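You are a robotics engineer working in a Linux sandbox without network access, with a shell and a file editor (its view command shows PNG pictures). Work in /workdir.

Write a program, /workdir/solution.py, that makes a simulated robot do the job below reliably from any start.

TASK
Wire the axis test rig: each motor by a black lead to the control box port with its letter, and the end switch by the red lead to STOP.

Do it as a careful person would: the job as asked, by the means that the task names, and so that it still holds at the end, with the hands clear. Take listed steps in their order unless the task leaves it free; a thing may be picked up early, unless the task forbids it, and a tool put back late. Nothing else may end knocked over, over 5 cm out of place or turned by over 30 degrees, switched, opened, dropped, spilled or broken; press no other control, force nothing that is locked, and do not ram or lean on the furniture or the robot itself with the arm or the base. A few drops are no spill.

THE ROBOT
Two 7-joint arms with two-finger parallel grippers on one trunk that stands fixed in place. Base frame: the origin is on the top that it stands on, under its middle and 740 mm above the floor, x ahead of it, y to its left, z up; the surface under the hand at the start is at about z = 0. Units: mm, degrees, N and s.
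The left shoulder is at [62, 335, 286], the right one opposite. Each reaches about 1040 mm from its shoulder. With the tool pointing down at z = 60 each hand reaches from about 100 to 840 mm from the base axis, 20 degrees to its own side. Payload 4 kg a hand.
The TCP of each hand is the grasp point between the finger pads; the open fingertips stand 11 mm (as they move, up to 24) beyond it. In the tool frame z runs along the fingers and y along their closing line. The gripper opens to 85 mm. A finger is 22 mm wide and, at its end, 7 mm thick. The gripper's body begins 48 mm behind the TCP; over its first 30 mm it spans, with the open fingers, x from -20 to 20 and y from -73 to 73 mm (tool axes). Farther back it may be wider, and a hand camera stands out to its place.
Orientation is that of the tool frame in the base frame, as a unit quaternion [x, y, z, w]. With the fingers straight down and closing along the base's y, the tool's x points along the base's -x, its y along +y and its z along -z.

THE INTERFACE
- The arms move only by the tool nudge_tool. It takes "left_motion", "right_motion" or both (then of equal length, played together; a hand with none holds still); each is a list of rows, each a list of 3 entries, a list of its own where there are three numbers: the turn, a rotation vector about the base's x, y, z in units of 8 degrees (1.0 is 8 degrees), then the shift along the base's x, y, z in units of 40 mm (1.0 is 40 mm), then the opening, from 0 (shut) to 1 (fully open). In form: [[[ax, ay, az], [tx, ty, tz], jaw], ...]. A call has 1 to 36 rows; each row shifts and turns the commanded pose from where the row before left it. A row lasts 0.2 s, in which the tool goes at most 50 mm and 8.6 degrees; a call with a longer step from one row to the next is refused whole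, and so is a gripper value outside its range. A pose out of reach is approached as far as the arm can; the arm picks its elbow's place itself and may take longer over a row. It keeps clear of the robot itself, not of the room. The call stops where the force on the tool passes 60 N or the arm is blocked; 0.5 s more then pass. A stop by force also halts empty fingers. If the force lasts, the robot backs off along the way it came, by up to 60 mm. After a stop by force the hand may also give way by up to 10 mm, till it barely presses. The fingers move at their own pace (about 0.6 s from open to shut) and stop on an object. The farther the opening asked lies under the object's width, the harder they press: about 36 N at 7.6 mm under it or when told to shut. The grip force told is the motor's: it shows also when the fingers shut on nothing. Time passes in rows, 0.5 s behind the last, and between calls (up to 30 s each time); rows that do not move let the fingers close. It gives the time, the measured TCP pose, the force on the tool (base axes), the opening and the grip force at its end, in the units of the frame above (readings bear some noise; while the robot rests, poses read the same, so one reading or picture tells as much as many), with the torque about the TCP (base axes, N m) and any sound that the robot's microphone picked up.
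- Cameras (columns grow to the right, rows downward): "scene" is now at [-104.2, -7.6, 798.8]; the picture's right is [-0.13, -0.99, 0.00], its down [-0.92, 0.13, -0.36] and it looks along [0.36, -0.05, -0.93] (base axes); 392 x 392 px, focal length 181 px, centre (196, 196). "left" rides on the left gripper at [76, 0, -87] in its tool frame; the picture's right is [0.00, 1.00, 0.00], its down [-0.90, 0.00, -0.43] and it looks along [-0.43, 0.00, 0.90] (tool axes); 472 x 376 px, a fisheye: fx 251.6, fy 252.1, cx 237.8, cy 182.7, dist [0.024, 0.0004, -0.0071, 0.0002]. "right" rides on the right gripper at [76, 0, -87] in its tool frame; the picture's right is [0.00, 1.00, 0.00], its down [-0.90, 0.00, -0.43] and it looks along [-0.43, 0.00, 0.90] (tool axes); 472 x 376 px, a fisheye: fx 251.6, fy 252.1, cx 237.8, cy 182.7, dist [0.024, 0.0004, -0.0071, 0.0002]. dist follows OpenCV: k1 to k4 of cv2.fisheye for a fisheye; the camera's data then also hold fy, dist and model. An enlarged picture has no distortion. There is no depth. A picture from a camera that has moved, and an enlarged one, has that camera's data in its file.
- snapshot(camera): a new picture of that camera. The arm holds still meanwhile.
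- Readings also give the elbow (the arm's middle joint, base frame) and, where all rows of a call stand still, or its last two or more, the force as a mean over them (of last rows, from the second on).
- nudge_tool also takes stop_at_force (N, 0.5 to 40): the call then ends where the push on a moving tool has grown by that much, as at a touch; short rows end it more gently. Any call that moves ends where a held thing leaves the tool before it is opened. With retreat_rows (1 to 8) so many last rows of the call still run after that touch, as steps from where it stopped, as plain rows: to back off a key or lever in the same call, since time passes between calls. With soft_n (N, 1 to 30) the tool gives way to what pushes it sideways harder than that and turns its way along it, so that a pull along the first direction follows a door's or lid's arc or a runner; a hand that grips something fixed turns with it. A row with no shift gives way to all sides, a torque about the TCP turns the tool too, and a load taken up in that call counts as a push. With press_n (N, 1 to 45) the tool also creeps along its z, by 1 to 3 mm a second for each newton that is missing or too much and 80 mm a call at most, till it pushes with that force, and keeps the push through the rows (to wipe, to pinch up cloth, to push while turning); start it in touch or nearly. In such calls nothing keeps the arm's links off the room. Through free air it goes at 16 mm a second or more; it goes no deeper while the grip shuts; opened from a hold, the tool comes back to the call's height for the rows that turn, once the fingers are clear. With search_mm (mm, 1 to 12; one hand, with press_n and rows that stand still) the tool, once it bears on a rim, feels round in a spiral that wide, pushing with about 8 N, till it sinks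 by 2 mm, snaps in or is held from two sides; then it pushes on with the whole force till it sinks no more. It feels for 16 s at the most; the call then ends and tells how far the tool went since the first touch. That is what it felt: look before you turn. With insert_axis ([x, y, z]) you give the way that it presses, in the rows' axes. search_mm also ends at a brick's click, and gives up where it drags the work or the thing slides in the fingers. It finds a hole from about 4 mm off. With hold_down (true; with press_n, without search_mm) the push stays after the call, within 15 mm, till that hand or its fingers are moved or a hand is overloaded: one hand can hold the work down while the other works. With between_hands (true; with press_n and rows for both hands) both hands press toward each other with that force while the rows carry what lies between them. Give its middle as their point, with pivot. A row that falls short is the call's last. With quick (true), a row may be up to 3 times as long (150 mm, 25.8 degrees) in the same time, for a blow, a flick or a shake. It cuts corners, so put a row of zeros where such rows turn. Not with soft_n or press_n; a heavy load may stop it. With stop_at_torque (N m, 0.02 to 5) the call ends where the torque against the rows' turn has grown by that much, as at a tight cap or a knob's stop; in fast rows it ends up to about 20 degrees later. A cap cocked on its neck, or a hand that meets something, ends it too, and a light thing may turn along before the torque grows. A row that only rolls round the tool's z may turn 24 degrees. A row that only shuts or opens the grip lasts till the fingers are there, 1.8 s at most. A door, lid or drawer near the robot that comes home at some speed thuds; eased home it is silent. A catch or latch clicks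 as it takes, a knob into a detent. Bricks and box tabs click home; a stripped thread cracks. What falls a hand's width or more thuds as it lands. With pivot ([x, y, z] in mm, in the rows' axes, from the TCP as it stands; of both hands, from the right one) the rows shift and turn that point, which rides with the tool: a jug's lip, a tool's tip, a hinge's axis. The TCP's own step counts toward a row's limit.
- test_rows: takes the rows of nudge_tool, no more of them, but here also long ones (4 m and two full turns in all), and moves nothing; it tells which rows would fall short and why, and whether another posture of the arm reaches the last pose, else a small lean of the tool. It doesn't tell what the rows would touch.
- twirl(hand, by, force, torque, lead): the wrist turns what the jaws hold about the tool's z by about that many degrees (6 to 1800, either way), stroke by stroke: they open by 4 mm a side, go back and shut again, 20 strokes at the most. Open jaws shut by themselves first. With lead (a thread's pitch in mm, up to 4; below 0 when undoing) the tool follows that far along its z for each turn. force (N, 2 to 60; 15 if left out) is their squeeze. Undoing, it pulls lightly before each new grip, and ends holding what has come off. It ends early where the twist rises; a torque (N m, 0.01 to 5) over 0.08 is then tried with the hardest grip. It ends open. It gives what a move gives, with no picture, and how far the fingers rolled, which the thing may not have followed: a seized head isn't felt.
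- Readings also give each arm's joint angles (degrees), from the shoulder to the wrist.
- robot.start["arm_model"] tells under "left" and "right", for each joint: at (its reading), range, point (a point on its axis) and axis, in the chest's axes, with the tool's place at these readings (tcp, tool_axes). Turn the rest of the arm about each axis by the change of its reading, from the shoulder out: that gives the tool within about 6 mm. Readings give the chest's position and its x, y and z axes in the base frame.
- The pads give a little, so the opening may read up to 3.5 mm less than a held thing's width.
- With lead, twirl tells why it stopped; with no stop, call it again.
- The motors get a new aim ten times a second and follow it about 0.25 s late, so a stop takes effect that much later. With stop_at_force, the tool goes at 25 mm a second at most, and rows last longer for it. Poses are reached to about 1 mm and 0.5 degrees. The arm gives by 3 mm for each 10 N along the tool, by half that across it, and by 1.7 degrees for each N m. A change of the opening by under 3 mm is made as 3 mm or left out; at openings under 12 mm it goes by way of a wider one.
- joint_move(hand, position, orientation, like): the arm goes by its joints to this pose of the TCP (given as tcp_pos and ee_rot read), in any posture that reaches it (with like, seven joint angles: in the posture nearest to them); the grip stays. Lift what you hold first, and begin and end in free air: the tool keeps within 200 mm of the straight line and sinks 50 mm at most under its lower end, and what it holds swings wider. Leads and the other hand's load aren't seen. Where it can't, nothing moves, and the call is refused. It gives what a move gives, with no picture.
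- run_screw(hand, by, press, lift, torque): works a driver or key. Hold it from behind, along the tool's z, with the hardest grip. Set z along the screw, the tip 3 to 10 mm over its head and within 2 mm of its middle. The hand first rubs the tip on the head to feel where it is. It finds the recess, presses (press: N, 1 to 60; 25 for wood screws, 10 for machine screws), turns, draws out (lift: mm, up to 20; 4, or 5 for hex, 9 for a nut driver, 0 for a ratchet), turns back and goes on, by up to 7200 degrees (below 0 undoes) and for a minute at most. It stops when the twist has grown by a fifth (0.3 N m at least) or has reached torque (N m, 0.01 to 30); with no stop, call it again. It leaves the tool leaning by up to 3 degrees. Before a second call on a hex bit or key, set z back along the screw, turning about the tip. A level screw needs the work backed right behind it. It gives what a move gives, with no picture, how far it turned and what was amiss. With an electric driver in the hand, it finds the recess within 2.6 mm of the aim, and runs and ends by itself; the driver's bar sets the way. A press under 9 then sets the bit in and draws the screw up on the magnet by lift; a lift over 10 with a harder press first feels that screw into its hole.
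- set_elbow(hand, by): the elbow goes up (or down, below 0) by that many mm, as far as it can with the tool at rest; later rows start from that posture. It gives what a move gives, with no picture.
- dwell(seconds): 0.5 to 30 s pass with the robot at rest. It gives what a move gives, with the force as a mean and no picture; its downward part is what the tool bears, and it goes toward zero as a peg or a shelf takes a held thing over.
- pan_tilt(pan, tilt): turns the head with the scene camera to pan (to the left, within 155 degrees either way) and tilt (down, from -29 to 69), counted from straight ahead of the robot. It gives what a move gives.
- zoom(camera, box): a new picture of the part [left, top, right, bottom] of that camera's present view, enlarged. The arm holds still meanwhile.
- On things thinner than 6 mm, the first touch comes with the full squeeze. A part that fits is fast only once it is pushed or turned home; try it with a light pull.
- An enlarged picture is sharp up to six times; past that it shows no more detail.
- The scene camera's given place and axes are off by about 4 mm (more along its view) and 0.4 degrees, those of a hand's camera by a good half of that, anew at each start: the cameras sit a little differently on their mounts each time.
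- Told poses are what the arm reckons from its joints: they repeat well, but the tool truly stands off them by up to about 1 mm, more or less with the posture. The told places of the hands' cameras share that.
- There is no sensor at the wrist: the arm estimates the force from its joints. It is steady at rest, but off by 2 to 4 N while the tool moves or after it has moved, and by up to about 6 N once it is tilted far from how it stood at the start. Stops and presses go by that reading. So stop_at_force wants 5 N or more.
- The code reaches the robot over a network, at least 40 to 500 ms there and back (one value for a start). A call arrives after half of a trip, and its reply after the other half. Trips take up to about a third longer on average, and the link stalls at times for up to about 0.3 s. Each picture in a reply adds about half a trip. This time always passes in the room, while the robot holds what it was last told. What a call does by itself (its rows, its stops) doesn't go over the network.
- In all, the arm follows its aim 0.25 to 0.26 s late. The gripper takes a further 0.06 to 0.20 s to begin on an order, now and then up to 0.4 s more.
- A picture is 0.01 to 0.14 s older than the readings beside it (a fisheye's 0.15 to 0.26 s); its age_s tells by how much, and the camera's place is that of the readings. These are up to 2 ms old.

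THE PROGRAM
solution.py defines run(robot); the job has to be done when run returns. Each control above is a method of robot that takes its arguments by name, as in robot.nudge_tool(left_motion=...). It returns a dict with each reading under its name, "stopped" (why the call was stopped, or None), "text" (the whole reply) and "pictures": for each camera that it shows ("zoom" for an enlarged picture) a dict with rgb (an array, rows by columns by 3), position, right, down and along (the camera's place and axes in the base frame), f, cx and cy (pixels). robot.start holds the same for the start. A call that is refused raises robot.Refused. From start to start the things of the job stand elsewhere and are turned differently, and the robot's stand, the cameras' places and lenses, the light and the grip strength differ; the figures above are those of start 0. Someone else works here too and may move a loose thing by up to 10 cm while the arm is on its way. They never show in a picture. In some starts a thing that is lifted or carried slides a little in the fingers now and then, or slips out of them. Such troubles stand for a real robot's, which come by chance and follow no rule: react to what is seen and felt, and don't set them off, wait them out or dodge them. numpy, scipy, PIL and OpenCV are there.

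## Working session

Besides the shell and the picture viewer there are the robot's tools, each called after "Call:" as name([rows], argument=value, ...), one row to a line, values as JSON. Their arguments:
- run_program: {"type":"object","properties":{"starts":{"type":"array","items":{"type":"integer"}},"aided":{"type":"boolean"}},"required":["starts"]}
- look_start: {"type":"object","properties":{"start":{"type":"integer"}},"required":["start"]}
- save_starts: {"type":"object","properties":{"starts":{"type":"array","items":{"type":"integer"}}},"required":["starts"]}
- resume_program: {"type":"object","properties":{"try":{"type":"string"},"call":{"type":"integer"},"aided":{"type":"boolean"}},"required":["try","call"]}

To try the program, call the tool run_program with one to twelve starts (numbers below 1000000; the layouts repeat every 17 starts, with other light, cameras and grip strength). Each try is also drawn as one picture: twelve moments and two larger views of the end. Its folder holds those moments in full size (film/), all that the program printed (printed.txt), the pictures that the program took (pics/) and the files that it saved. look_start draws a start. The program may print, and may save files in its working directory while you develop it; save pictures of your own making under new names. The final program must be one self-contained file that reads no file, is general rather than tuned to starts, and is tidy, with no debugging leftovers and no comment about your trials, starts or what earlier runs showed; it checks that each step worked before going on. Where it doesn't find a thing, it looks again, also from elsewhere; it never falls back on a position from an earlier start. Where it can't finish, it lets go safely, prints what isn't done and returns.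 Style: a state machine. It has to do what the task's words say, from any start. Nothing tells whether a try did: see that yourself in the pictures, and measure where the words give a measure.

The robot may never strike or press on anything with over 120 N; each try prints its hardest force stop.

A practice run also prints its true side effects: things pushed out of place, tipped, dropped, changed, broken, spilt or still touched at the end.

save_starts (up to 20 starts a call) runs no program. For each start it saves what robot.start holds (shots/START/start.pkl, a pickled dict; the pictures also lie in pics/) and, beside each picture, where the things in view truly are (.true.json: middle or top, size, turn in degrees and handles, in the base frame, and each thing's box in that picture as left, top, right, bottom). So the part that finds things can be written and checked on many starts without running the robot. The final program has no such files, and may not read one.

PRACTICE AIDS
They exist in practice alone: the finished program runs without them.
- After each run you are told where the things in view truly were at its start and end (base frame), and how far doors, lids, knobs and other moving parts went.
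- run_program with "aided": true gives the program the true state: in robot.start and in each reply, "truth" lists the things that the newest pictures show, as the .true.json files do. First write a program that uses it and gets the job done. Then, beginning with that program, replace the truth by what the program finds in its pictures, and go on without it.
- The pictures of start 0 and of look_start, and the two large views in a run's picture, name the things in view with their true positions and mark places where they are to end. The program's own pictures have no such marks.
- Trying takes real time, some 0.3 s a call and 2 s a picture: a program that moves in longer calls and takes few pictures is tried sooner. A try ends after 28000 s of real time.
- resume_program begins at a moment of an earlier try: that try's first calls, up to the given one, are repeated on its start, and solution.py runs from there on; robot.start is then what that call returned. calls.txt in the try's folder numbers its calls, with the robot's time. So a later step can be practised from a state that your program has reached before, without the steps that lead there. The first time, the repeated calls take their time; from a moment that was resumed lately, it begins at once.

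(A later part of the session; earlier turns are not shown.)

```bash
cd /workdir && cat src/57_held.py && cat src/60_plan.py
```

```text
# ---------------------------------------------------------------- a plug in the fingers
# A plug's grip frame is its own frame, rolled so that y lies along the fingers' closing line.

RIBS = (-10, -13, -16)  # along the body's wide faces
BOOT_RADIUS = 3.8


class HeldShape:
    """The edges of a plug between two fingers, in its grip frame, and how well pictures show them."""

    def __init__(self, colour, roll):
        self.tint = {"white": (0.3, 0.3, 0.4), "red": (1.4, -1, 0)}[colour]
        order = [1, 0, 2] if roll else [0, 1, 2]
        (x, y, _), (tx, ty, _), _ = (half[order] for _, half, _ in plug_boxes(colour))
        self.solids = [(step((0, 0, -BODY / 2)), np.array([x, y, BODY / 2]) - 0.3),
                       (step((0, 0, TONGUE / 2 - 0.7)), np.array([tx, ty, TONGUE / 2 - 0.7]) - 0.1),
                       (step((0, 0, -BODY - BOOT / 2)), np.array([2.8, 2.8, BOOT / 2]))]
        # Each edge: its ends, the way out, its radius, its weight, and the side that has the plug's colour.
        edges = []
        for s in (-1, 1):
            for z, end in ((-1.2, 1), (1.2 - BODY, -1)):
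                edges.append(((s * (x - 1.2), 1.5 - y, z), (s * (x - 1.2), y - 1.5, z), (s, 0, end), 1.2, 1, 1))
            edges += [((s * (tx - .8), 1 - ty, TONGUE), (s * (tx - .8), ty - 1, TONGUE), (s, 0, 1), 0, 1, 1),
                      ((s * tx, 1 - ty, 0), (s * tx, ty - 1, 0), (s, 0, 1), 0, 0.5, 0)]
            edges += [((s * x, -3.5, z), (s * x, 3.5, z), (s, 0, 0), 0, 0.7, 0) for z in RIBS if not roll]
            for t in (-1, 1):
                corner = s * (x - 1.2), t * (y - 1.4)
                edges += [((*corner, -2), (*corner, 2 - BODY), (s, t, 0), 1.2, 0.3, 1),
                          ((s * tx, t * ty, 1), (s * tx, t * ty, TONGUE - 2), (s, t, 0), 0, 0.3, 1)]
        rows = [[*point, *unit(np.subtract(b, a)), *out, *rest]
                for a, b, out, *rest in edges for point in np.linspace(a, b, 6)]
        rows += [[BOOT_RADIUS * c, BOOT_RADIUS * s, -BODY, -s, c, 0, c, s, -1, 0, 1, -1]
                 for c, s, _ in map(heading, range(0, 360, 20))]
        self.lines = np.split(np.array(rows), [3, 6, 9, 10, 11], 1)
        self.face = np.array([[x, t * (y - 2), z] for z in (-2, -5, -8, -11.5, -14.5, -18) for t in (-1, 0, 1)])
        self.boot = np.array([[0, t, z] for t in (-1, 1) for z in (-26, -28)])

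    def maps(self, picture, distance, blur):
        """Two images: how clearly an edge runs through each pixel, whatever its contrast (xx, xy and yy
        parts); and which way the plug's colour grows there (x and y), with that colour's strength."""
        mm = picture.f / distance
        logs = cv2.GaussianBlur(np.log(picture.rgb + 15), (0, 0), 0.17 * mm)
        tint = logs @ self.tint
        dy, dx = np.gradient(np.dstack([logs, tint, tint]) * mm, axis=(0, 1))
        edges = np.dstack([(dx * dx).mean(-1), (dx * dy).mean(-1), (dy * dy).mean(-1)])
        power = cv2.dilate(edges[..., :1] + edges[..., 2:], disc(1.4 * mm))[..., None] + 0.06 ** 2
        slope = np.dstack([dx[..., 3], dy[..., 3]]) * np.hypot(dx[..., 3:4], dy[..., 3:4])
        return [cv2.GaussianBlur(np.float32(image), (0, 0), blur * mm)
                for image in (edges / power, np.dstack([slope / power, tint]))]

    def likeness(self, picture, maps, poses):
        """How well a picture shows the plug at each of many poses."""
        spots, along, out, radius, weight, side = self.lines
        eye = apply(inv(poses), picture.eye[None])
        normal = unit(np.cross(along, spots - eye))
        outward = (normal * out * np.where(side < 0, [1, 1, 0], 1)).sum(-1, keepdims=True)
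        points = spots + radius * normal * np.clip(outward, -1, 1)
        points[..., 2:] += 0.5 * (norm(out, axis=1, keepdims=True) == 1) * np.sign(eye[..., 2:] - spots[:, 2:])
        hidden = np.any([hidden_by(*solid, eye, spots + (radius + 0.15) * out) for solid in self.solids], axis=0)
        world = apply(poses, points)
        across = picture.project(apply(poses, points + normal * np.sign(outward))) - picture.project(world)
        u, v = np.moveaxis(unit(across), -1, 0)
        (xx, xy, yy), (x, y, _) = (np.moveaxis(picture.sample(world, image), -1, 0) for image in maps)
        wrong = np.maximum((x * u + y * v) * side[:, 0], 0) * ((np.abs(outward) > 0.99) | (side < 0))[..., 0]
        found = 1.3 * (xx * u * u + 2 * xy * u * v + yy * v * v) - 0.3 * (xx + yy) - 0.5 * wrong
        weight = weight[:, 0] * ~hidden
        face, boot = (picture.sample(apply(poses, points), maps[1])[..., 2] for points in (self.face, self.boot))
        contrast = ramp(face[:, -9:] - np.median(boot, axis=1, keepdims=True), 0.1, 0.5).mean(1)
        uneven = ramp(np.ptp(face, axis=1), 0.3, 0.9)
        return ((found - 0.05) * weight).sum(1) / (0.5 * weight.sum(1) + 25) + 0.4 * contrast - 0.15 * uneven


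def fit_held(pictures, colour, roll, guess, spread):
    """The grip frame that best fits the pictures, within a spread (mm and degrees) round a guess, and its score.

    It holds for the first picture; each other one may be a little out of place."""
    shape = HeldShape(colour, roll)
    spread = np.r_[spread, [1.8] * 3 * (len(pictures) - 1)]

    def poses(changes):
        T = np.tile(np.eye(4), (changes.shape[1], 1, 1))
        T[:, :3, :3] = Rotation.from_rotvec(changes[3:6].T, degrees=True).as_matrix()
        T[:, :3, 3] = changes[:3].T
        each = np.repeat((guess @ T)[None], len(pictures), 0)
        each[1:, :, :3, 3] += np.swapaxes(changes[6:].reshape(-1, 3, len(T)), 1, 2)
        return each

    def scores(changes):
        return np.mean([shape.likeness(*view) for view in zip(pictures, maps, poses(changes))], axis=0)

    best = np.zeros(len(spread))
    for blur, reach in ((0.5, spread), (0.15, np.minimum(spread, np.r_[1.5, 1.5, 1.5, 6, 6, 6, spread[6:] / 2]))):
        maps = [shape.maps(picture, norm(picture.eye - guess[:3, 3]), blur) for picture in pictures]
        best = optimize.differential_evolution(
            lambda changes: 0.02 * ((changes.T / spread) ** 2).sum(1) - scores(changes),
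            np.c_[best - reach, best + reach], x0=best, popsize=250 // len(spread), maxiter=60, tol=0.002, seed=0,
            strategy="currenttobest1bin", recombination=0.9, mutation=(0.4, 0.9),
            vectorized=True, updating="deferred", polish=False).x
    return poses(best[:, None])[0, 0], scores(best[:, None])[0]


def hanging_marks(picture, other, colour, distance):
    """How much each pixel looks like a plug or a red cord that the other picture of the same view lacks."""
    mm = picture.f / distance
    own, then = (cv2.GaussianBlur(p.rgb, (0, 0), 0.8) for p in (picture, other))
    if colour == "red":
        marks = ramp(redness(own), 0.17, 0.35) * ramp(redness(own) - redness(then), 0.1, 0.25)
    else:
        blue = np.log(own[..., 2] + 8)
        gain = np.minimum(cv2.morphologyEx(blue, cv2.MORPH_TOPHAT, disc(30 * mm)), blue - np.log(then[..., 2] + 8))
        marks = ramp(cv2.morphologyEx(gain, cv2.MORPH_OPEN, disc(5 * mm)), 0.1, 0.3)
    for ball, radius in zip(picture.balls, np.tile(RADII, 2)):
        along = (ball - picture.eye) @ picture.pose[:3, 2]
        size = picture.f * (radius + 10) * norm(ball - picture.eye) / max(along, 50) ** 2
        cv2.circle(marks, picture.project(ball).astype(int).tolist(), int(size), 0, -1)
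    return cv2.blur(marks, (int(7 * mm) | 1,) * 2)


def measure_hang(pictures, points, colour):
    """How far the far end of a lead hangs below the point that it hangs from; 0 if it doesn't show.

    The two pictures are of one view, with the lead moved from the first point to the second between them."""
    depths = np.arange(40, 345, 4)
    found = []
    for picture, other, point in zip(pictures, pictures[::-1], points):
        marks = hanging_marks(picture, other, colour, norm(point - 150 * UP - picture.eye))
        across = unit(np.cross(point - picture.eye, UP))
        spots = point + np.arange(-80, 81, 3)[:, None] * across - depths[:, None, None] * UP
        seen = (picture.sample(spots, marks) * picture.sees(spots, 4)).max(1)
        found.append(depths[seen >= max(0.3, 0.7 * seen.max())].max(initial=0))
    return np.mean(found) if min(found) else max(found)


# ---------------------------------------------------------------- planning
# A lying plug is picked up by its front, from above, by the giver. The taker then grips its rear
# from behind, so that it can push the plug straight down. A plug's grip frame is its own frame,
# rolled so that y lies along the fingers' closing line.

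FINGERTIP = 23.5  # beyond the TCP, at the openings used for plugs
TAKEN = step((0, 0, -32))  # the taker's tool in the grip frame
BACKED = step((0, 0, -60))  # from there to where the taker begins
RETREAT = step((20, 0, -40))  # the giver's way out
HOVER = 30.0  # a plug's front face over its socket, before it goes in
HIGH = 410.0  # a lead that is held by one plug at this height hangs clear of everything
HANG = 265.0  # how far the other plug hangs below it
CRUMPLED = 245.0  # a lead that hangs less than this is pulled straight
TETHER = 240.0  # how far a plug may be carried from the seated one at its cord's other end


@dataclass
class Anchor:
    """Where the cord leaves a seated plug, and how far from there its other plug may go."""
    point: np.ndarray
    reach: float
    snags: tuple = ()  # where the cord has held the hand back, each with the way that it was going


@dataclass
class Grip:
    """A plug in a hand."""
    hand: str
    colour: str
    frame: np.ndarray  # the grip frame in the tool frame
    roll: float  # 0 if the fingers press on the narrow sides, 90 if on the wide ones
    resting: np.ndarray  # a tool pose in which the plug would rest on the table

    @property
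    def plug(self):
        return self.frame @ step(turn=(0, 0, self.roll))

    @property
    def width(self):
        return THICK if self.roll else WIDE[self.colour]

    @property
    def covered(self):
        """How far back from its front face the fingers of a giver cover the plug's body."""
        return -apply(inv(self.frame), [(-11, 0, FINGERTIP), (-11, 0, FINGERTIP - 16)])[:, 2].min()

    @property
    def takable(self):
        return 2 < self.covered < 11.5 and -0.6 < self.frame[2, 2] < 0.5


@dataclass
class Pick:
    """A way to pick a plug up."""
    worth: float
    hand: str
    plug: Plug
    grasp: np.ndarray
    posture: np.ndarray  # over the grasp
    by_front: bool


def lying_grip(hand, plug, tool):
    """The grip that a hand at that pose would have on a lying plug."""
    level = pose(plug.pose[:3, 3], plug.pose[:3, 2], -tool[:3, 2])
    return Grip(hand, plug.colour, inv(tool) @ level, 90 * (abs(plug.pose[:3, 1] @ level[:3, 0]) > 0.707), tool)


def rear_grip(hand, colour, frame, roll):
    """The grip of a hand that holds a plug from behind; it would lay the plug down leaning."""
    aslant = pose((0, 0, 0), heading(0) - 0.9 * UP, UP)
    return Grip(hand, colour, frame, roll, moved(aslant, UP * (4 - apply(aslant @ frame, (0, 0, TONGUE))[2])))


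def opening_for(plug, tool):
    """How wide the fingers open to come down on a plug."""
    return np.abs(tool[:3, 1] @ plug.pose[:3, :3]) @ (THICK, WIDE[plug.colour], BODY) + 9


def grasps(plug, by_front, floor=1.3):
    """Tool poses for picking a plug up, with the fingertips that high at least, and how good each is.

    Only a grasp by the front leaves room for the other hand; the others serve to lay the plug elsewhere.
    The fingers lean toward a pair of faces: shut across its edges, a plug would jam."""
    level = pose(plug.pose[:3, 3], plug.pose[:3, 2], UP)
    twist = (np.degrees(np.arctan2(*plug.pose[:3, 0] @ level[:3, 1::-1])) + 90) % 180 - 90
    twist -= 90 * np.sign(twist) * (abs(twist) > 38)
    level = level @ step(turn=(0, 0, np.clip(twist, -28, 28)))
    shapes = (itertools.product((0,), (0, -9, 9, -17, 17), (0, -8, 8)) if by_front else
              itertools.product((0, 180, -20, 160, 20, 200), (0, -15, 15, -30, 30, -45, 45), (0, -14, 14, -28, 28)))
    poses, worth = [], []
    for yaw, pitch, roll in shapes:
        T = (level @ pose((0, 0, -3 if by_front else -BODY / 2), (-1, 0, 0), (0, 0, 1))
             @ step(turn=(roll, pitch, 0)) @ step(turn=(0, 0, yaw)))
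        T = T @ step((8 if by_front else 11 * T[2, 0], 0, -19.5))
        tips = [[x, side * (opening_for(plug, T) / 2 + 4), FINGERTIP] for x in (-10, 10) for side in (-1, 1)]
        short = max(0, floor - apply(T, tips)[:, 2].min())
        poses.append(T @ step((0, 0, -short)))
        worth.append(-abs(pitch) / 40 - abs(roll) / 15 - 0.7 * (yaw % 180 > 0) - (short / 5) ** 2)
    return np.array(poses), np.array(worth)


def pick_path(grasp, anchor):
    """Down to a grasp and up again: high with a free lead, a little with one that is plugged in."""
    over = grasp @ step((0, 0, -70))
    return [over, grasp, over, moved(over, UP * (HIGH - over[2, 3] if anchor is None else 10))]


def side_path(seat):
    """From a seated plug sideways out of its cord's arch."""
    return [seat @ step((28, 0, -18)), seat @ step((63, 0, -43))]


def meeting_poses(giver, anchor):
    """Grip frames at which a plug can change hands: it points aslant down, toward the giver's side."""
    if anchor is None:
        spots = [(x, y, HIGH) for x in (280, 400, 520) for y in (-160, 0, 160)]
    else:
        spots = [anchor.point + anchor.reach * (away * heading(a) + rise * UP)
                 for away, rise in ((0.3, 0.6), (0.58, 0.48)) for a in range(0, 360, 45)]
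    return np.array([pose(spot, heading(SIDE[giver] * yaw) - UP * np.tan(np.radians(dip)), UP)
                     for spot in spots for yaw in range(0, 181, 30) for dip in (35, 55)])


def cord_worth(paths, frame, anchor):
    """Below 0 where the cord would wind round a finger, and far below where it would be pulled."""
    if anchor is None:
        return np.zeros(len(paths))
    toward = anchor.point - apply(paths @ frame, [[0, 0, -BODY - BOOT]])[..., 0, :]
    span = norm(toward, axis=-1)
    local = (toward[..., None, :] @ paths[..., :3, :3])[..., 0, :]
    behind = local[..., 0] if frame[0, 2] < -0.5 else -local[..., 0]
    winding = np.abs(np.degrees(np.arctan2(local[..., 1], 25 + behind)))
    taut = span.max(1) > np.maximum(anchor.reach, span[:, 0] + 5)
    return -np.maximum(winding.max(1) - 60, 0) / 100 - 9 * taut


def carry_corners(start, hover, anchor, drop):
    """The taker's way to a socket. With a free lead it first goes to the drop, where the plug that hangs
    behind the fingers touches the table, and lays the cord out from there."""
    if anchor is None:
        over = moved(hover, drop + 45 * hover[:3, 0] - hover[:3, 3])
        return [start, moved(over, UP * (HIGH - drop[2])), over, moved(hover, 10 * UP), hover]
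    away = norm((hover[:3, 3] - anchor.point)[:2])
    rise = np.sqrt(max(0, (anchor.reach - 25) ** 2 - away ** 2)) + anchor.point[2]
    return [start, moved(hover, UP * np.clip(rise - hover[2, 3], 25, 110)), hover]


def drop_worth(hover, drop):
    """A lead is laid out best when it hangs on the side of the fingers that is away from the socket."""
    return 0 if drop is None else 0.25 * unit((hover[:3, 3] - drop)[:2]) @ hover[:2, 0]


def hover_poses(socket, plug):
    """The two tool poses that hold a plug, given in the tool frame, over a socket."""
    return np.array([socket @ pose(HOVER * UP, -UP, (way, 0, 0)) @ inv(plug) for way in (1, -1)])


class Planner:
    """Chooses grasps and handovers for a plug that is to go into a socket."""

    def __init__(self, mover, socket, anchor, drops):
        self.mover, self.socket, self.anchor, self.drops = mover, socket, anchor, drops
        self.parked = {hand: mover.balls(hand) for hand in HANDS}
        self.known = {}

    def branches(self, hand, T):
        """The really different postures in which an arm can stand at a pose."""
        arm = self.mover.arms[hand]
        seeds = np.concatenate([self.mover.joints(hand), arm.seeds(T[None])[0]])
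        q, miss = arm.solve(seeds, np.tile(T, (len(seeds), 1, 1)), 25)
        ease = self.mover.ease(hand, q, miss, self.parked[OTHER[hand]])
        kept = []
        for k in np.argsort(oddness(q) - ease):
            if ease[k] > 0 and all(np.abs(q[k] - other).max() > 1 for other in kept):
                kept.append(q[k])
        return kept[:3]

    def best_of(self, hand, trials, count):
        """Traces sets of paths, one to each meeting pose. Gives for each pose the best worth and trial,
        and the posture at the path's end."""
        best, which, last = np.full(count, -99.0), np.zeros(count, int), np.zeros((count, 7))
        for k, (q, paths, bonus) in enumerate(trials):
            end, ease = self.mover.trace(hand, np.tile(q, (count, 1)), paths, self.parked[OTHER[hand]])
            worth = ease + bonus - oddness(end)
            better = (ease > 0) & (worth > best)
            best[better], which[better], last[better] = worth[better], k, end[better]
        return best, which, last

    def carries(self, hand, start, plug):
        """The ways from a pose to the socket that a hand may take, each with its drop, the best first."""
        hovers = hover_poses(self.socket, plug)
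        options = [(carry_corners(start, hover, self.anchor, drop), long_way, drop,
                    bonus + drop_worth(hover, drop) - 0.3 * long_way)
                   for hover in hovers for bonus, drop in self.drops for long_way in (False, True)]
        ways = np.array([sketch(corners, (12, 2, 2, 2), long_way) for corners, long_way, _, _ in options])
        paths = np.concatenate([ways, moved(ways[:, -1:], -HOVER * UP)], 1)
        _, ease = self.mover.try_out(hand, paths)
        worth = ease + [bonus for *_, bonus in options] + cord_worth(ways, plug, self.anchor)
        return [(route(*options[k][:2]), options[k][2]) for k in np.argsort(-worth) if ease[k] > 0 and worth[k] > -5]

    def takings(self, taker, roll):
        """For each meeting pose: how well the taker gets from there to the socket, and its posture there."""
        if (taker, roll) not in self.known:
            starts = meeting_poses(OTHER[taker], self.anchor) @ TAKEN
            hovers = hover_poses(self.socket, inv(TAKEN) @ step(turn=(0, 0, roll)))
            seats = moved(hovers, -HOVER * UP)
            postures = [self.branches(taker, seat) for seat in seats]
            for bonus, drop in self.drops:
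                trials = []
                for hover, seat, branches in zip(hovers, seats, postures):
                    ways = np.array([sketch(carry_corners(T, hover, self.anchor, drop), (9, 2, 2, 2)) for T in starts])
                    paths = np.concatenate([np.tile(seat, (len(ways), 1, 1, 1)), ways[:, ::-1],
                                            (starts @ BACKED)[:, None]], 1)
                    worth = bonus + drop_worth(hover, drop) + cord_worth(ways, inv(TAKEN), self.anchor)
                    trials += [(q, paths, worth) for q in branches]
                worth, _, q = self.best_of(taker, trials, len(starts))
                self.known[taker, roll] = worth, q
                if np.mean(worth > -5) > 0.1:
                    break
        return self.known[taker, roll]

    def meetings(self, grip, postures, lead_in):
        """The handovers open to a giver that begins in one of these postures and first follows a path.

        Each is a worth, the giver's first posture, its way on from the path, and the taker's posture."""
        giver, taker = grip.hand, OTHER[grip.hand]
        goals = meeting_poses(giver, self.anchor) @ inv(grip.frame)
        taking, taker_q = self.takings(taker, grip.roll)
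        goals, taker_q, taking = (values[taking > -5] for values in (goals, taker_q, taking))
        if not len(goals):
            return []
        trials = []
        for long_way in (False, True):
            ways = np.array([sketch([lead_in[-1], T], (12,), long_way) for T in goals])
            paths = np.concatenate([np.tile(lead_in, (len(ways), 1, 1, 1)), ways,
                                    np.stack([goals @ RETREAT, goals], 1)], 1)
            trials += [(q, paths, cord_worth(ways, grip.frame, self.anchor) - 0.3 * long_way) for q in postures]
        giving, which, q = self.best_of(giver, trials, len(goals))
        apart = norm(self.mover.arms[giver].balls(q)[:, :, None] - self.mover.arms[taker].balls(taker_q)[:, None],
                     axis=-1) - RADII - RADII[:, None]
        over_things = np.max([box_distance(T, half + [0, 0, 500], goals[:, :3, 3]) < 20
                              for T, half in self.mover.things], axis=0)
        worth = np.where(apart.min((1, 2)) > 25, giving + taking - 0.4 * over_things, -99)
        return [(worth[k], trials[which[k]][0], route([lead_in[-1], goals[k]], which[k] >= len(postures)), taker_q[k])
                for k in np.argsort(-worth)[:12] if worth[k] > -5]

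    def pick(self, hand, plug, by_front, tries):
        """The best way for a hand to pick a plug up, or None.

        After failed tries the grasp is varied, and every other time the fingers stay over the cords."""
        poses, bonus = grasps(plug, by_front, (1.3, 4.5)[tries % 2])
        bonus += 0.3 * min(tries, 4) * np.random.default_rng(tries).random(len(bonus))
        paths = np.array([sketch(pick_path(T, self.anchor), (1, 1, 4)) for T in poses])
        begin, _, worth = self.mover.postures(hand, paths)
        worth[bonus < -4] = -1
        for k in np.argsort(-worth - bonus + 99 * (worth <= 0))[:min(2, np.sum(worth > 0))]:
            if not by_front:
                return Pick(worth[k] + bonus[k], hand, plug, poses[k], begin[k], by_front)
            found = self.meetings(lying_grip(hand, plug, poses[k]), self.branches(hand, paths[k, 0]), paths[k])
            if found:
                return Pick(found[0][0] + bonus[k], hand, plug, poses[k], found[0][1], by_front)
        return None
```

```bash
cd /workdir && cat src/00_head.py src/10_geometry.py src/20_arm.py src/30_motion.py
```

```text
"""Wires the axis test rig."""
import contextlib
import itertools
from dataclasses import dataclass

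import cv2
import numpy as np
from numpy.linalg import inv, norm
from scipy import ndimage, optimize, sparse
from scipy.spatial.transform import Rotation

HANDS = ("left", "right")
SIDE = {"left": 1, "right": -1}
OTHER = {"left": "right", "right": "left"}
UP = np.array([0.0, 0.0, 1.0])


# ---------------------------------------------------------------- geometry
# Poses are 4 x 4 matrices in the base frame; lengths are in mm.

def unit(v):
    v = np.asarray(v, float)
    return v / np.maximum(np.linalg.norm(v, axis=-1, keepdims=True), 1e-9)


def heading(degrees):
    """The level unit vector that points that way."""
    a = np.radians(degrees)
    return np.array([np.cos(a), np.sin(a), 0.0])


def pose(point, z, x):
    """The pose at a point, with this z axis and its x axis as near to x as can be."""
    z = unit(z)
    x = unit(np.asarray(x, float) - z * np.dot(x, z))
    T = np.eye(4)
    T[:3] = np.stack([x, np.cross(z, x), z, point], 1)
    return T


def step(shift=(0, 0, 0), turn=(0, 0, 0)):
    """The pose that is shifted, and turned by a rotation vector in degrees."""
    T = np.eye(4)
    T[:3, :3] = Rotation.from_rotvec(np.asarray(turn, float), degrees=True).as_matrix()
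    T[:3, 3] = shift
    return T


def moved(T, shift):
    """The pose T, shifted along the base's axes."""
    return step(shift) @ T


def apply(T, points):
    return np.asarray(points, float) @ np.swapaxes(T[..., :3, :3], -1, -2) + (
        T[:3, 3] if T.ndim == 2 else T[..., None, :3, 3])


def turn_between(A, B):
    """The rotation vector (degrees, base axes) that turns pose A into pose B."""
    return Rotation.from_matrix(B[..., :3, :3] @ np.swapaxes(A[..., :3, :3], -1, -2)).as_rotvec(degrees=True)


def blend(A, B, count, long_way=False):
    """Poses from A (left out) to B: a straight line, an even lean of z and an even roll about z."""
    axis = np.cross(A[:3, 2], B[:3, 2])
    lean = unit(axis) * np.arctan2(norm(axis), A[:3, 2] @ B[:3, 2])
    x = Rotation.from_rotvec(lean).apply(A[:3, 0])
    roll = np.arctan2(np.cross(x, B[:3, 0]) @ B[:3, 2], x @ B[:3, 0])
    if long_way:
        roll -= 2 * np.pi * np.sign(roll)
    s = np.arange(1, count + 1)[:, None] / count
    T = np.tile(np.eye(4), (count, 1, 1))
    T[:, :3, :3] = (Rotation.from_rotvec(s * lean).as_matrix() @ A[:3, :3]
                    @ Rotation.from_rotvec(s * [0, 0, roll]).as_matrix())
    T[:, :3, 3] = A[:3, 3] + s * (B[:3, 3] - A[:3, 3])
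    return T


def box_distance(T, half, points):
    """How far points are from the box with its middle at pose T."""
    d = np.abs((points - T[:3, 3]) @ T[:3, :3]) - half
    return norm(np.maximum(d, 0), axis=-1) + np.minimum(d.max(-1), 0)


# ---------------------------------------------------------------- the arms' model

# Balls (x, y, z, radius) that cover a hand in its tool frame, without the fingertips.
HAND_BALLS = np.array([
    [0, 0, -15, 22], [0, 38, -42, 24], [0, -38, -42, 24], [0, 0, -78, 42], [0, 0, -128, 42],
    [78, 0, -98, 25], [55, 25, -155, 28], [55, -25, -155, 28], [-42, 0, -105, 25],
    [0, 0, -190, 40], [0, 0, -250, 40]], float)
# Balls along an arm: share of the upper arm, share of the forearm, radius.
ARM_BALLS = np.array([[0, 0, 78], [.25, 0, 58], [.5, 0, 50], [.75, 0, 50], [1, 0, 58],
                      [1, .25, 47], [1, .5, 42], [1, .75, 42], [1, 1, 50]])
RADII = np.r_[ARM_BALLS[:, 2], HAND_BALLS[:, 3]]
# The head's post as boxes: middle and half size.
POST = [((0, 0, 28), (50, 50, 28)), ((5, 0, 82), (55, 28, 26)), ((-15, 0, 450), (35, 22, 350))]


class Arm:
    """Kinematics of one arm, for many postures at a time (radians)."""

    def __init__(self, model, chest):
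        self.at = np.radians(model["at"])
        self.low, self.high = np.radians(model["range"]).T
        self.points = np.array(model["point"]) + chest
        self.axes = unit(model["axis"])
        self.tool = pose(np.array(model["tcp"]) + chest, model["tool_axes"][2], model["tool_axes"][0])
        self.skew = np.array([np.cross(np.eye(3), a) for a in self.axes])
        self.column = self.points[1] * np.array([[1, 1, s] for s in (.15, .43, .72)])

    def forward(self, q):
        """Tool poses, and the joints' points and axes."""
        d = (q - self.at)[..., None, None]
        turns = np.eye(3) + np.sin(d) * self.skew + (1 - np.cos(d)) * (self.skew @ self.skew)
        R, t = np.tile(np.eye(3), (len(q), 1, 1)), np.zeros((len(q), 3))
        points, axes = np.zeros((2, len(q), 7, 3))
        for j in range(7):
            points[:, j], axes[:, j] = R @ self.points[j] + t, R @ self.axes[j]
            R = R @ turns[:, j]
            t = points[:, j] - R @ self.points[j]
        T = np.tile(np.eye(4), (len(q), 1, 1))
        T[:, :3, :3], T[:, :3, 3] = R @ self.tool[:3, :3], R @ self.tool[:3, 3] + t
        return T, points, axes

    def solve(self, q, goals, rounds):
        """Steps postures toward tool poses, shunning the joints' ends. Gives them and how far they miss."""
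        for i in range(rounds + 1):
            T, points, axes = self.forward(q)
            error = np.c_[(goals[:, :3, 3] - T[:, :3, 3]) / 300, np.radians(turn_between(T, goals))]
            miss = 300 * norm(error, axis=1)
            if i == rounds:
                return q, miss
            error *= np.minimum(1, 150 / np.maximum(miss, 1e-6))[:, None]
            J = np.concatenate([np.cross(axes, T[:, None, :3, 3] - points) / 300, axes], 2)
            push = 0.3 * (np.maximum(self.low + 0.35 - q, 0) - np.maximum(q - self.high + 0.35, 0))
            Jt = np.swapaxes(J, 1, 2)
            rest = error[..., None] - Jt @ push[..., None]
            q = q + push + (J @ np.linalg.solve(Jt @ J + 0.002 * np.eye(6), rest))[..., 0]
            q = np.clip(q, self.low, self.high)

    def seeds(self, goals):
        """Elbow-up postures to start the search from, eight for each tool pose."""
        wrist = apply(goals, [[0, 0, -310]])[:, 0] - self.points[1]
        swing = -np.arctan2(wrist[:, 1], wrist[:, 0]) * -self.axes[0, 2]
        shapes = np.radians([[s, 40, t, 95, 0, 45, r] for s, t in ((0, 0), (35, -50), (-35, 50), (0, 180))
                             for r in (-90, 90)])
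        q = np.tile(shapes, (len(goals), 1, 1))
        q[..., 0] += swing[:, None]
        return np.clip((q + np.pi) % (2 * np.pi) - np.pi, self.low, self.high)

    def balls(self, q):
        """The middles of the balls that cover the arm and its hand."""
        T, points, _ = self.forward(q)
        shoulder, elbow, wrist = (points[:, None, j] for j in (1, 3, 5))
        links = shoulder + ARM_BALLS[:, :1] * (elbow - shoulder) + ARM_BALLS[:, 1:2] * (wrist - elbow)
        return np.concatenate([links, apply(T, HAND_BALLS[:, :3])], 1)

    def slack(self, q):
        """Degrees to the nearest end of a joint."""
        return np.degrees(np.minimum(q - self.low, self.high - q).min(-1))


def oddness(q):
    """How far postures are from the plain elbow-up one, as a small cost."""
    return 0.08 * (np.abs(q[:, [0, 2]]).sum(1) + np.abs(q[:, 1] - 0.7))

# ---------------------------------------------------------------- moving

TRAVEL_HEIGHT = 280  # over the arches of plugged leads
ROOM_X = (-190, 720)  # no link goes farther back or ahead than this
OPENING = 85.0
GUARD = 9  # N: more than this on a moving hand means that it has met or caught something


class Setback(Exception):
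    """A step did not work; the state machine decides how to go on."""


class Mover:
    """Plans and makes the arms' motions, and keeps the latest readings."""

    def __init__(self, robot):
        self.robot, self.now = robot, robot.start
        chest = np.array(self.now["chest position"])
        self.arms = {h: Arm(self.now["arm_model"][h], chest) for h in HANDS}
        self.jaw = {h: 1.0 for h in HANDS}
        self.post = [(step(middle), np.array(half)) for middle, half in POST]
        self.things = []
        self.still = True
        self.snaps = self.pops = 0  # plugs heard of late to go home, and to come out
        self.halts = {}  # for a hand whose last move was stopped: where, and which way it was going

    def tool(self, hand):
        T = step(self.now[hand + "_tcp_pos"])
        T[:3, :3] = Rotation.from_quat(self.now[hand + "_ee_rot"]).as_matrix()
        return T

    def joints(self, hand):
        return np.radians([self.now[hand + "_joint angles"]])

    def width(self, hand):
        return self.now[hand + "_gripper_width"]

    def force(self, hand):
        return np.array(self.now[hand + "_force"])

    def balls(self, hand):
        return self.arms[hand].balls(self.joints(hand))

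    # -- judging

    def clearance(self, hand, q, other):
        """The least gap of each posture to the table, the room, the things and the robot."""
        arm = self.arms[hand]
        balls = arm.balls(q)
        links = len(ARM_BALLS)
        floor = np.r_[np.full(links, 90), np.full(len(HAND_BALLS), -10)]
        gap = np.minimum.reduce([balls[..., 2] - floor, balls[..., 0] - ROOM_X[0], ROOM_X[1] - balls[..., 0]]
                                + [box_distance(T, half, balls) for T, half in self.post + self.things])
        own = np.concatenate([np.tile(arm.column, (len(q), 1, 1)), balls[:, :3]], 1)
        for part, against, radii in ((slice(links, None), own, [48, 48, 48, 65, 50, 50]), (slice(None), other, RADII),
                                     (slice(None), self.arms[OTHER[hand]].column[None], 48)):
            apart = norm(balls[:, part, None] - against[:, None], axis=-1) - radii
            gap[:, part] = np.minimum(gap[:, part], apart.min(-1))
        return (gap - RADII).min(1)

    def ease(self, hand, q, miss, other):
        """From 0 to 1 for postures that will do, the more the freer; below 0 for the others."""
        arm = self.arms[hand]
        worst = np.minimum(self.clearance(hand, q, other) / 40, (arm.slack(q) - 2) / 20)
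        return np.where(miss < 5, np.minimum(worst, 1), -1)

    def trace(self, hand, q, paths, other=None, grace=0):
        """Follows one path from each posture, forgiving some want of room at its first steps.

        Gives the last postures and the paths' ease."""
        other = self.balls(OTHER[hand]) if other is None else other
        other = np.broadcast_to(other, (len(q),) + other.shape[1:])
        q, ease = q.copy(), np.ones(len(q))
        for k in range(paths.shape[1]):
            live = np.flatnonzero(ease > 0)
            if len(live):
                q[live], miss = self.arms[hand].solve(q[live], paths[live, k], 4)
                gone = norm((paths[live, k] - paths[live, 0])[:, :3, 3], axis=1)
                here = self.ease(hand, q[live], miss, other[live]) + grace * (miss < 5) * (gone < 120)
                ease[live] = np.minimum(ease[live], here)
        return q, ease

    def try_out(self, hand, paths):
        """Traces paths from where the arm stands, be that a tight place."""
        q = self.joints(hand)
        grace = max(0, 0.15 - self.ease(hand, q, 0, self.balls(OTHER[hand]))[0])
        return self.trace(hand, np.repeat(q, len(paths), 0), paths, grace=grace)

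    def postures(self, hand, paths, other=None):
        """For each path the best posture to begin it in, the posture at its end, and its worth."""
        arm = self.arms[hand]
        count = len(paths)
        seeds = np.concatenate([arm.seeds(paths[:, 0]), np.tile(self.joints(hand), (count, 1, 1))], 1)
        which = np.repeat(np.arange(count), seeds.shape[1])
        begin, _ = arm.solve(seeds.reshape(-1, 7), paths[which, 0], 22)
        end, ease = self.trace(hand, begin, paths[which], None if other is None else other[which])
        way = np.abs(begin - self.joints(hand)).max(1)
        worth = np.where(ease > 0, 2 + ease - 0.05 * way - (oddness(begin) + oddness(end)) / 2, -1)
        worth = worth.reshape(count, -1)
        best = worth.argmax(1) + seeds.shape[1] * np.arange(count)
        return begin[best], end[best], worth.max(1)

    def rows(self, hand, path, speed=46):
        rows, last = [], self.tool(hand)
        for T in path:
            turn, shift = turn_between(last, T), T[:3, 3] - last[:3, 3]
            n = int(max(1, np.ceil(norm(shift) / speed), np.ceil(norm(turn) / 8.4)))
            rows += [[(turn / n / 8).tolist(), (shift / n / 40).tolist(), self.jaw[hand]]] * n
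            last = T
        return rows

    def in_reach(self, hand, path):
        """Asks the robot whether the arm, as it stands, can follow the path."""
        keep = np.unique(np.linspace(len(path) - 1, 0, min(len(path), 36)).round().astype(int))
        path = np.concatenate([[self.tool(hand)], path[keep]])
        rows = [[(turn_between(A, B) / 8).tolist(), ((B - A)[:3, 3] / 40).tolist(), self.jaw[hand]]
                for A, B in zip(path, path[1:])]
        return "fall short" not in self.robot.test_rows(**{hand + "_motion": rows})["text"]

    # -- acting

    def note(self, reply, still=False):
        self.now, self.still = reply, still
        heard = "".join(line for line in reply["text"].splitlines() if line.startswith("heard"))
        self.snaps += heard.count("snap")
        self.pops += heard.count("pop")

    def send(self, hand, rows, **options):
        self.note(self.robot.nudge_tool(**{hand + "_motion": rows}, **options))

    def rest(self):
        """Lets the arms come fully to rest."""
        if not self.still:
            self.note(self.robot.dwell(seconds=0.5), still=True)

    def attempt(self, hand, path, speed=46, guard=None):
        """Moves through the poses, stopping at a touch of the guard's force; tells whether it arrived."""
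        rows, start = self.rows(hand, path, speed), self.tool(hand)
        self.halts.pop(hand, None)
        for k in range(0, len(rows), 36):
            self.send(hand, rows[k:k + 36], **({"stop_at_force": guard} if guard else {}))
            if self.now["stopped"]:
                self.halts[hand] = self.tool(hand)[:3, 3], unit((self.tool(hand) - start)[:3, 3])
                return False
        tool = self.tool(hand)
        return norm((path[-1] - tool)[:3, 3]) < 5 and norm(turn_between(path[-1], tool)) < 3

    def follow(self, hand, path, speed=46, guard=None):
        if not self.attempt(hand, path, speed, guard):
            raise Setback(f"the {hand} arm did not arrive ({self.now['stopped'] or 'out of reach'})")

    def retrace(self, hand, path):
        """Goes back along a path from the nearest of its poses."""
        nearest = norm((path - self.tool(hand))[:, :3, 3], axis=1).argmin()
        self.attempt(hand, path[nearest::-1], 25, GUARD)

    def settle(self, hand, goal):
        """Takes out what is left of the way to a pose."""
        tool = self.tool(hand)
        if norm((goal - tool)[:3, 3]) > 0.6 or norm(turn_between(tool, goal)) > 0.7:
            self.follow(hand, [goal])

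    def freest(self, hand, goals):
        """The first of these poses that the arm can go straight to, or else the freest."""
        paths = np.array([blend(self.tool(hand), goal, 4) for goal in goals])
        _, ease = self.try_out(hand, paths)
        order = np.argsort(-np.minimum(ease, 0.1), kind="stable")
        return goals[next((k for k in order[:4] if self.in_reach(hand, paths[k])), order[0])]

    def set_jaw(self, hand, width):
        self.jaw[hand] = float(min(width / OPENING, 1))
        self.send(hand, [[[0, 0, 0], [0, 0, 0], self.jaw[hand]]])

    def ways_up(self, T):
        """Poses at the height for travel that a hand might rise to, the plainest first."""
        ways = [UP, -T[:3, 2]] + [UP + slant * heading(a) for slant in (0.25, 0.5) for a in range(0, 360, 45)]
        return [moved(T, way / way[2] * max(0, TRAVEL_HEIGHT - T[2, 3])) for way in ways if way[2] > 0.3]

    def way_up(self, hand, T, q):
        """The first of them that is free from this posture, and the posture there."""
        tops = self.ways_up(T)
        q, ease = self.trace(hand, np.tile(q, (len(tops), 1)), np.array([blend(T, top, 4) for top in tops]))
        best = np.minimum(ease, 0.25).argmax()
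        return tops[best], q[best]

    def swing(self, hand, goal, posture):
        """Goes to a pose by the arm's joints."""
        try:
            self.note(self.robot.joint_move(
                hand=hand, position=goal[:3, 3].tolist(), like=np.degrees(posture).tolist(),
                orientation=Rotation.from_matrix(goal[:3, :3]).as_quat().tolist()))
        except self.robot.Refused as why:
            raise Setback(f"no way for the {hand} arm: {why}")

    def reach(self, hand, goal, posture):
        """Brings an empty hand to a pose, over the things on the table, in about that posture."""
        start = self.tool(hand)
        top, like = self.way_up(hand, goal, posture)
        near = norm((goal - start)[:3, 3]) < 130 and norm(turn_between(start, goal)) < 100
        corners = [start, goal] if near else [start, self.way_up(hand, start, self.joints(hand))[0], top, goal]
        for long_way in (False, True):
            path = route(corners, long_way)
            end, ease = self.try_out(hand, path[None])
            if ease[0] > 0.05 and np.abs(end - posture).max() < 0.7 and self.in_reach(hand, path):
                return self.follow(hand, path)
        if not self.back_off(hand):
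            raise Setback(f"the {hand} hand has caught on something")
        self.swing(hand, top, like)
        if norm((goal - self.tool(hand))[:3, 3]) > 3:
            self.follow(hand, [goal])

    def back_off(self, hand, guard=GUARD):
        """Raises a hand to the height for travel; tells whether it got there without catching on anything."""
        start = self.tool(hand)
        if start[2, 3] > TRAVEL_HEIGHT - 5:
            return True
        return self.attempt(hand, [self.freest(hand, self.ways_up(start))], 5, guard) or not self.now["stopped"]

    def best_way(self, hand, plan, counts, judge=lambda paths: 0):
        """Of the ways that a plan gives from the present pose, as worth and corners, the best that the arm can
        follow. If there is none, an arm that is high enough up is first unwound."""
        for unwound in (False, True):
            options = plan(self.tool(hand))
            paths = np.array([sketch(corners, counts) for _, corners in options])
            _, ease = self.try_out(hand, paths)
            worth = ease + [worth for worth, _ in options] + judge(paths)
            for k in np.argsort(-worth + 99 * (ease <= 0))[:min(25, np.sum(ease > 0))]:
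                if self.in_reach(hand, route(options[k][1])):
                    return options[k][1]
            if unwound or self.tool(hand)[2, 3] < HIGH - 20:
                raise Setback(f"there is no place that the {hand} arm can get to")
            self.unwind(hand)

    def go_to_one(self, hand, paths, bonus=0):
        """Brings an empty hand to the beginning of the best path that it can follow; gives its number."""
        begin, _, worth = self.postures(hand, paths)
        worth = np.where(worth > 0, worth + bonus, -np.inf)
        for k in np.argsort(-worth)[:min(4, np.isfinite(worth).sum())]:
            try:
                self.reach(hand, paths[k, 0], begin[k])
            except Setback as why:
                print(why)
                continue
            if paths.shape[1] == 1 or self.in_reach(hand, paths[k, 1:]):
                return k
        raise Setback(f"the {hand} arm has no posture for this")

    def unwind(self, hand):
        """Brings an arm with something hanging from its hand into a plain posture, its wrist free to roll both ways."""
        spots = np.array([pose((430, SIDE[hand] * 200, self.tool(hand)[2, 3]), -UP, heading(a))
                          for a in range(0, 360, 45)])
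        begin, _, worth = self.postures(hand, spots[:, None])
        best = (worth - np.abs(begin[:, 6]) / 2).argmax()
        self.swing(hand, spots[best], begin[best])

    def park(self, hand):
        """Takes a hand aside, out of the other's way and out of the head's view."""
        side = SIDE[hand]
        tool = self.tool(hand)
        if side * tool[1, 3] < 470 or tool[2, 3] < 300:
            spots = [pose((380, side * 500, 340), -UP, heading(a)) for a in range(0, 360, 45)]
            self.go_to_one(hand, np.array(spots)[:, None])
        if self.jaw[hand] < 1:
            self.set_jaw(hand, OPENING)


def route(corners, long_way=False):
    """A path through poses, in steps that the arm takes in one row each; turns may go the long way."""
    parts = []
    for A, B in zip(corners, corners[1:]):
        turn = norm(turn_between(A, B))
        around = long_way and turn > 60
        count = max(norm((B - A)[:3, 3]) / 45, (380 - turn if around else turn) / 8)
        if count > 0.02:
            parts.append(blend(A, B, int(np.ceil(count)), around))
    return np.concatenate(parts) if parts else corners[-1][None]


def sketch(corners, counts, long_way=False):
    """A path through poses in a fixed number of steps."""
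    return np.concatenate([corners[0][None]] + [
        blend(A, B, count, long_way and norm(turn_between(A, B)) > 60)
        for A, B, count in zip(corners, corners[1:], counts)])
```

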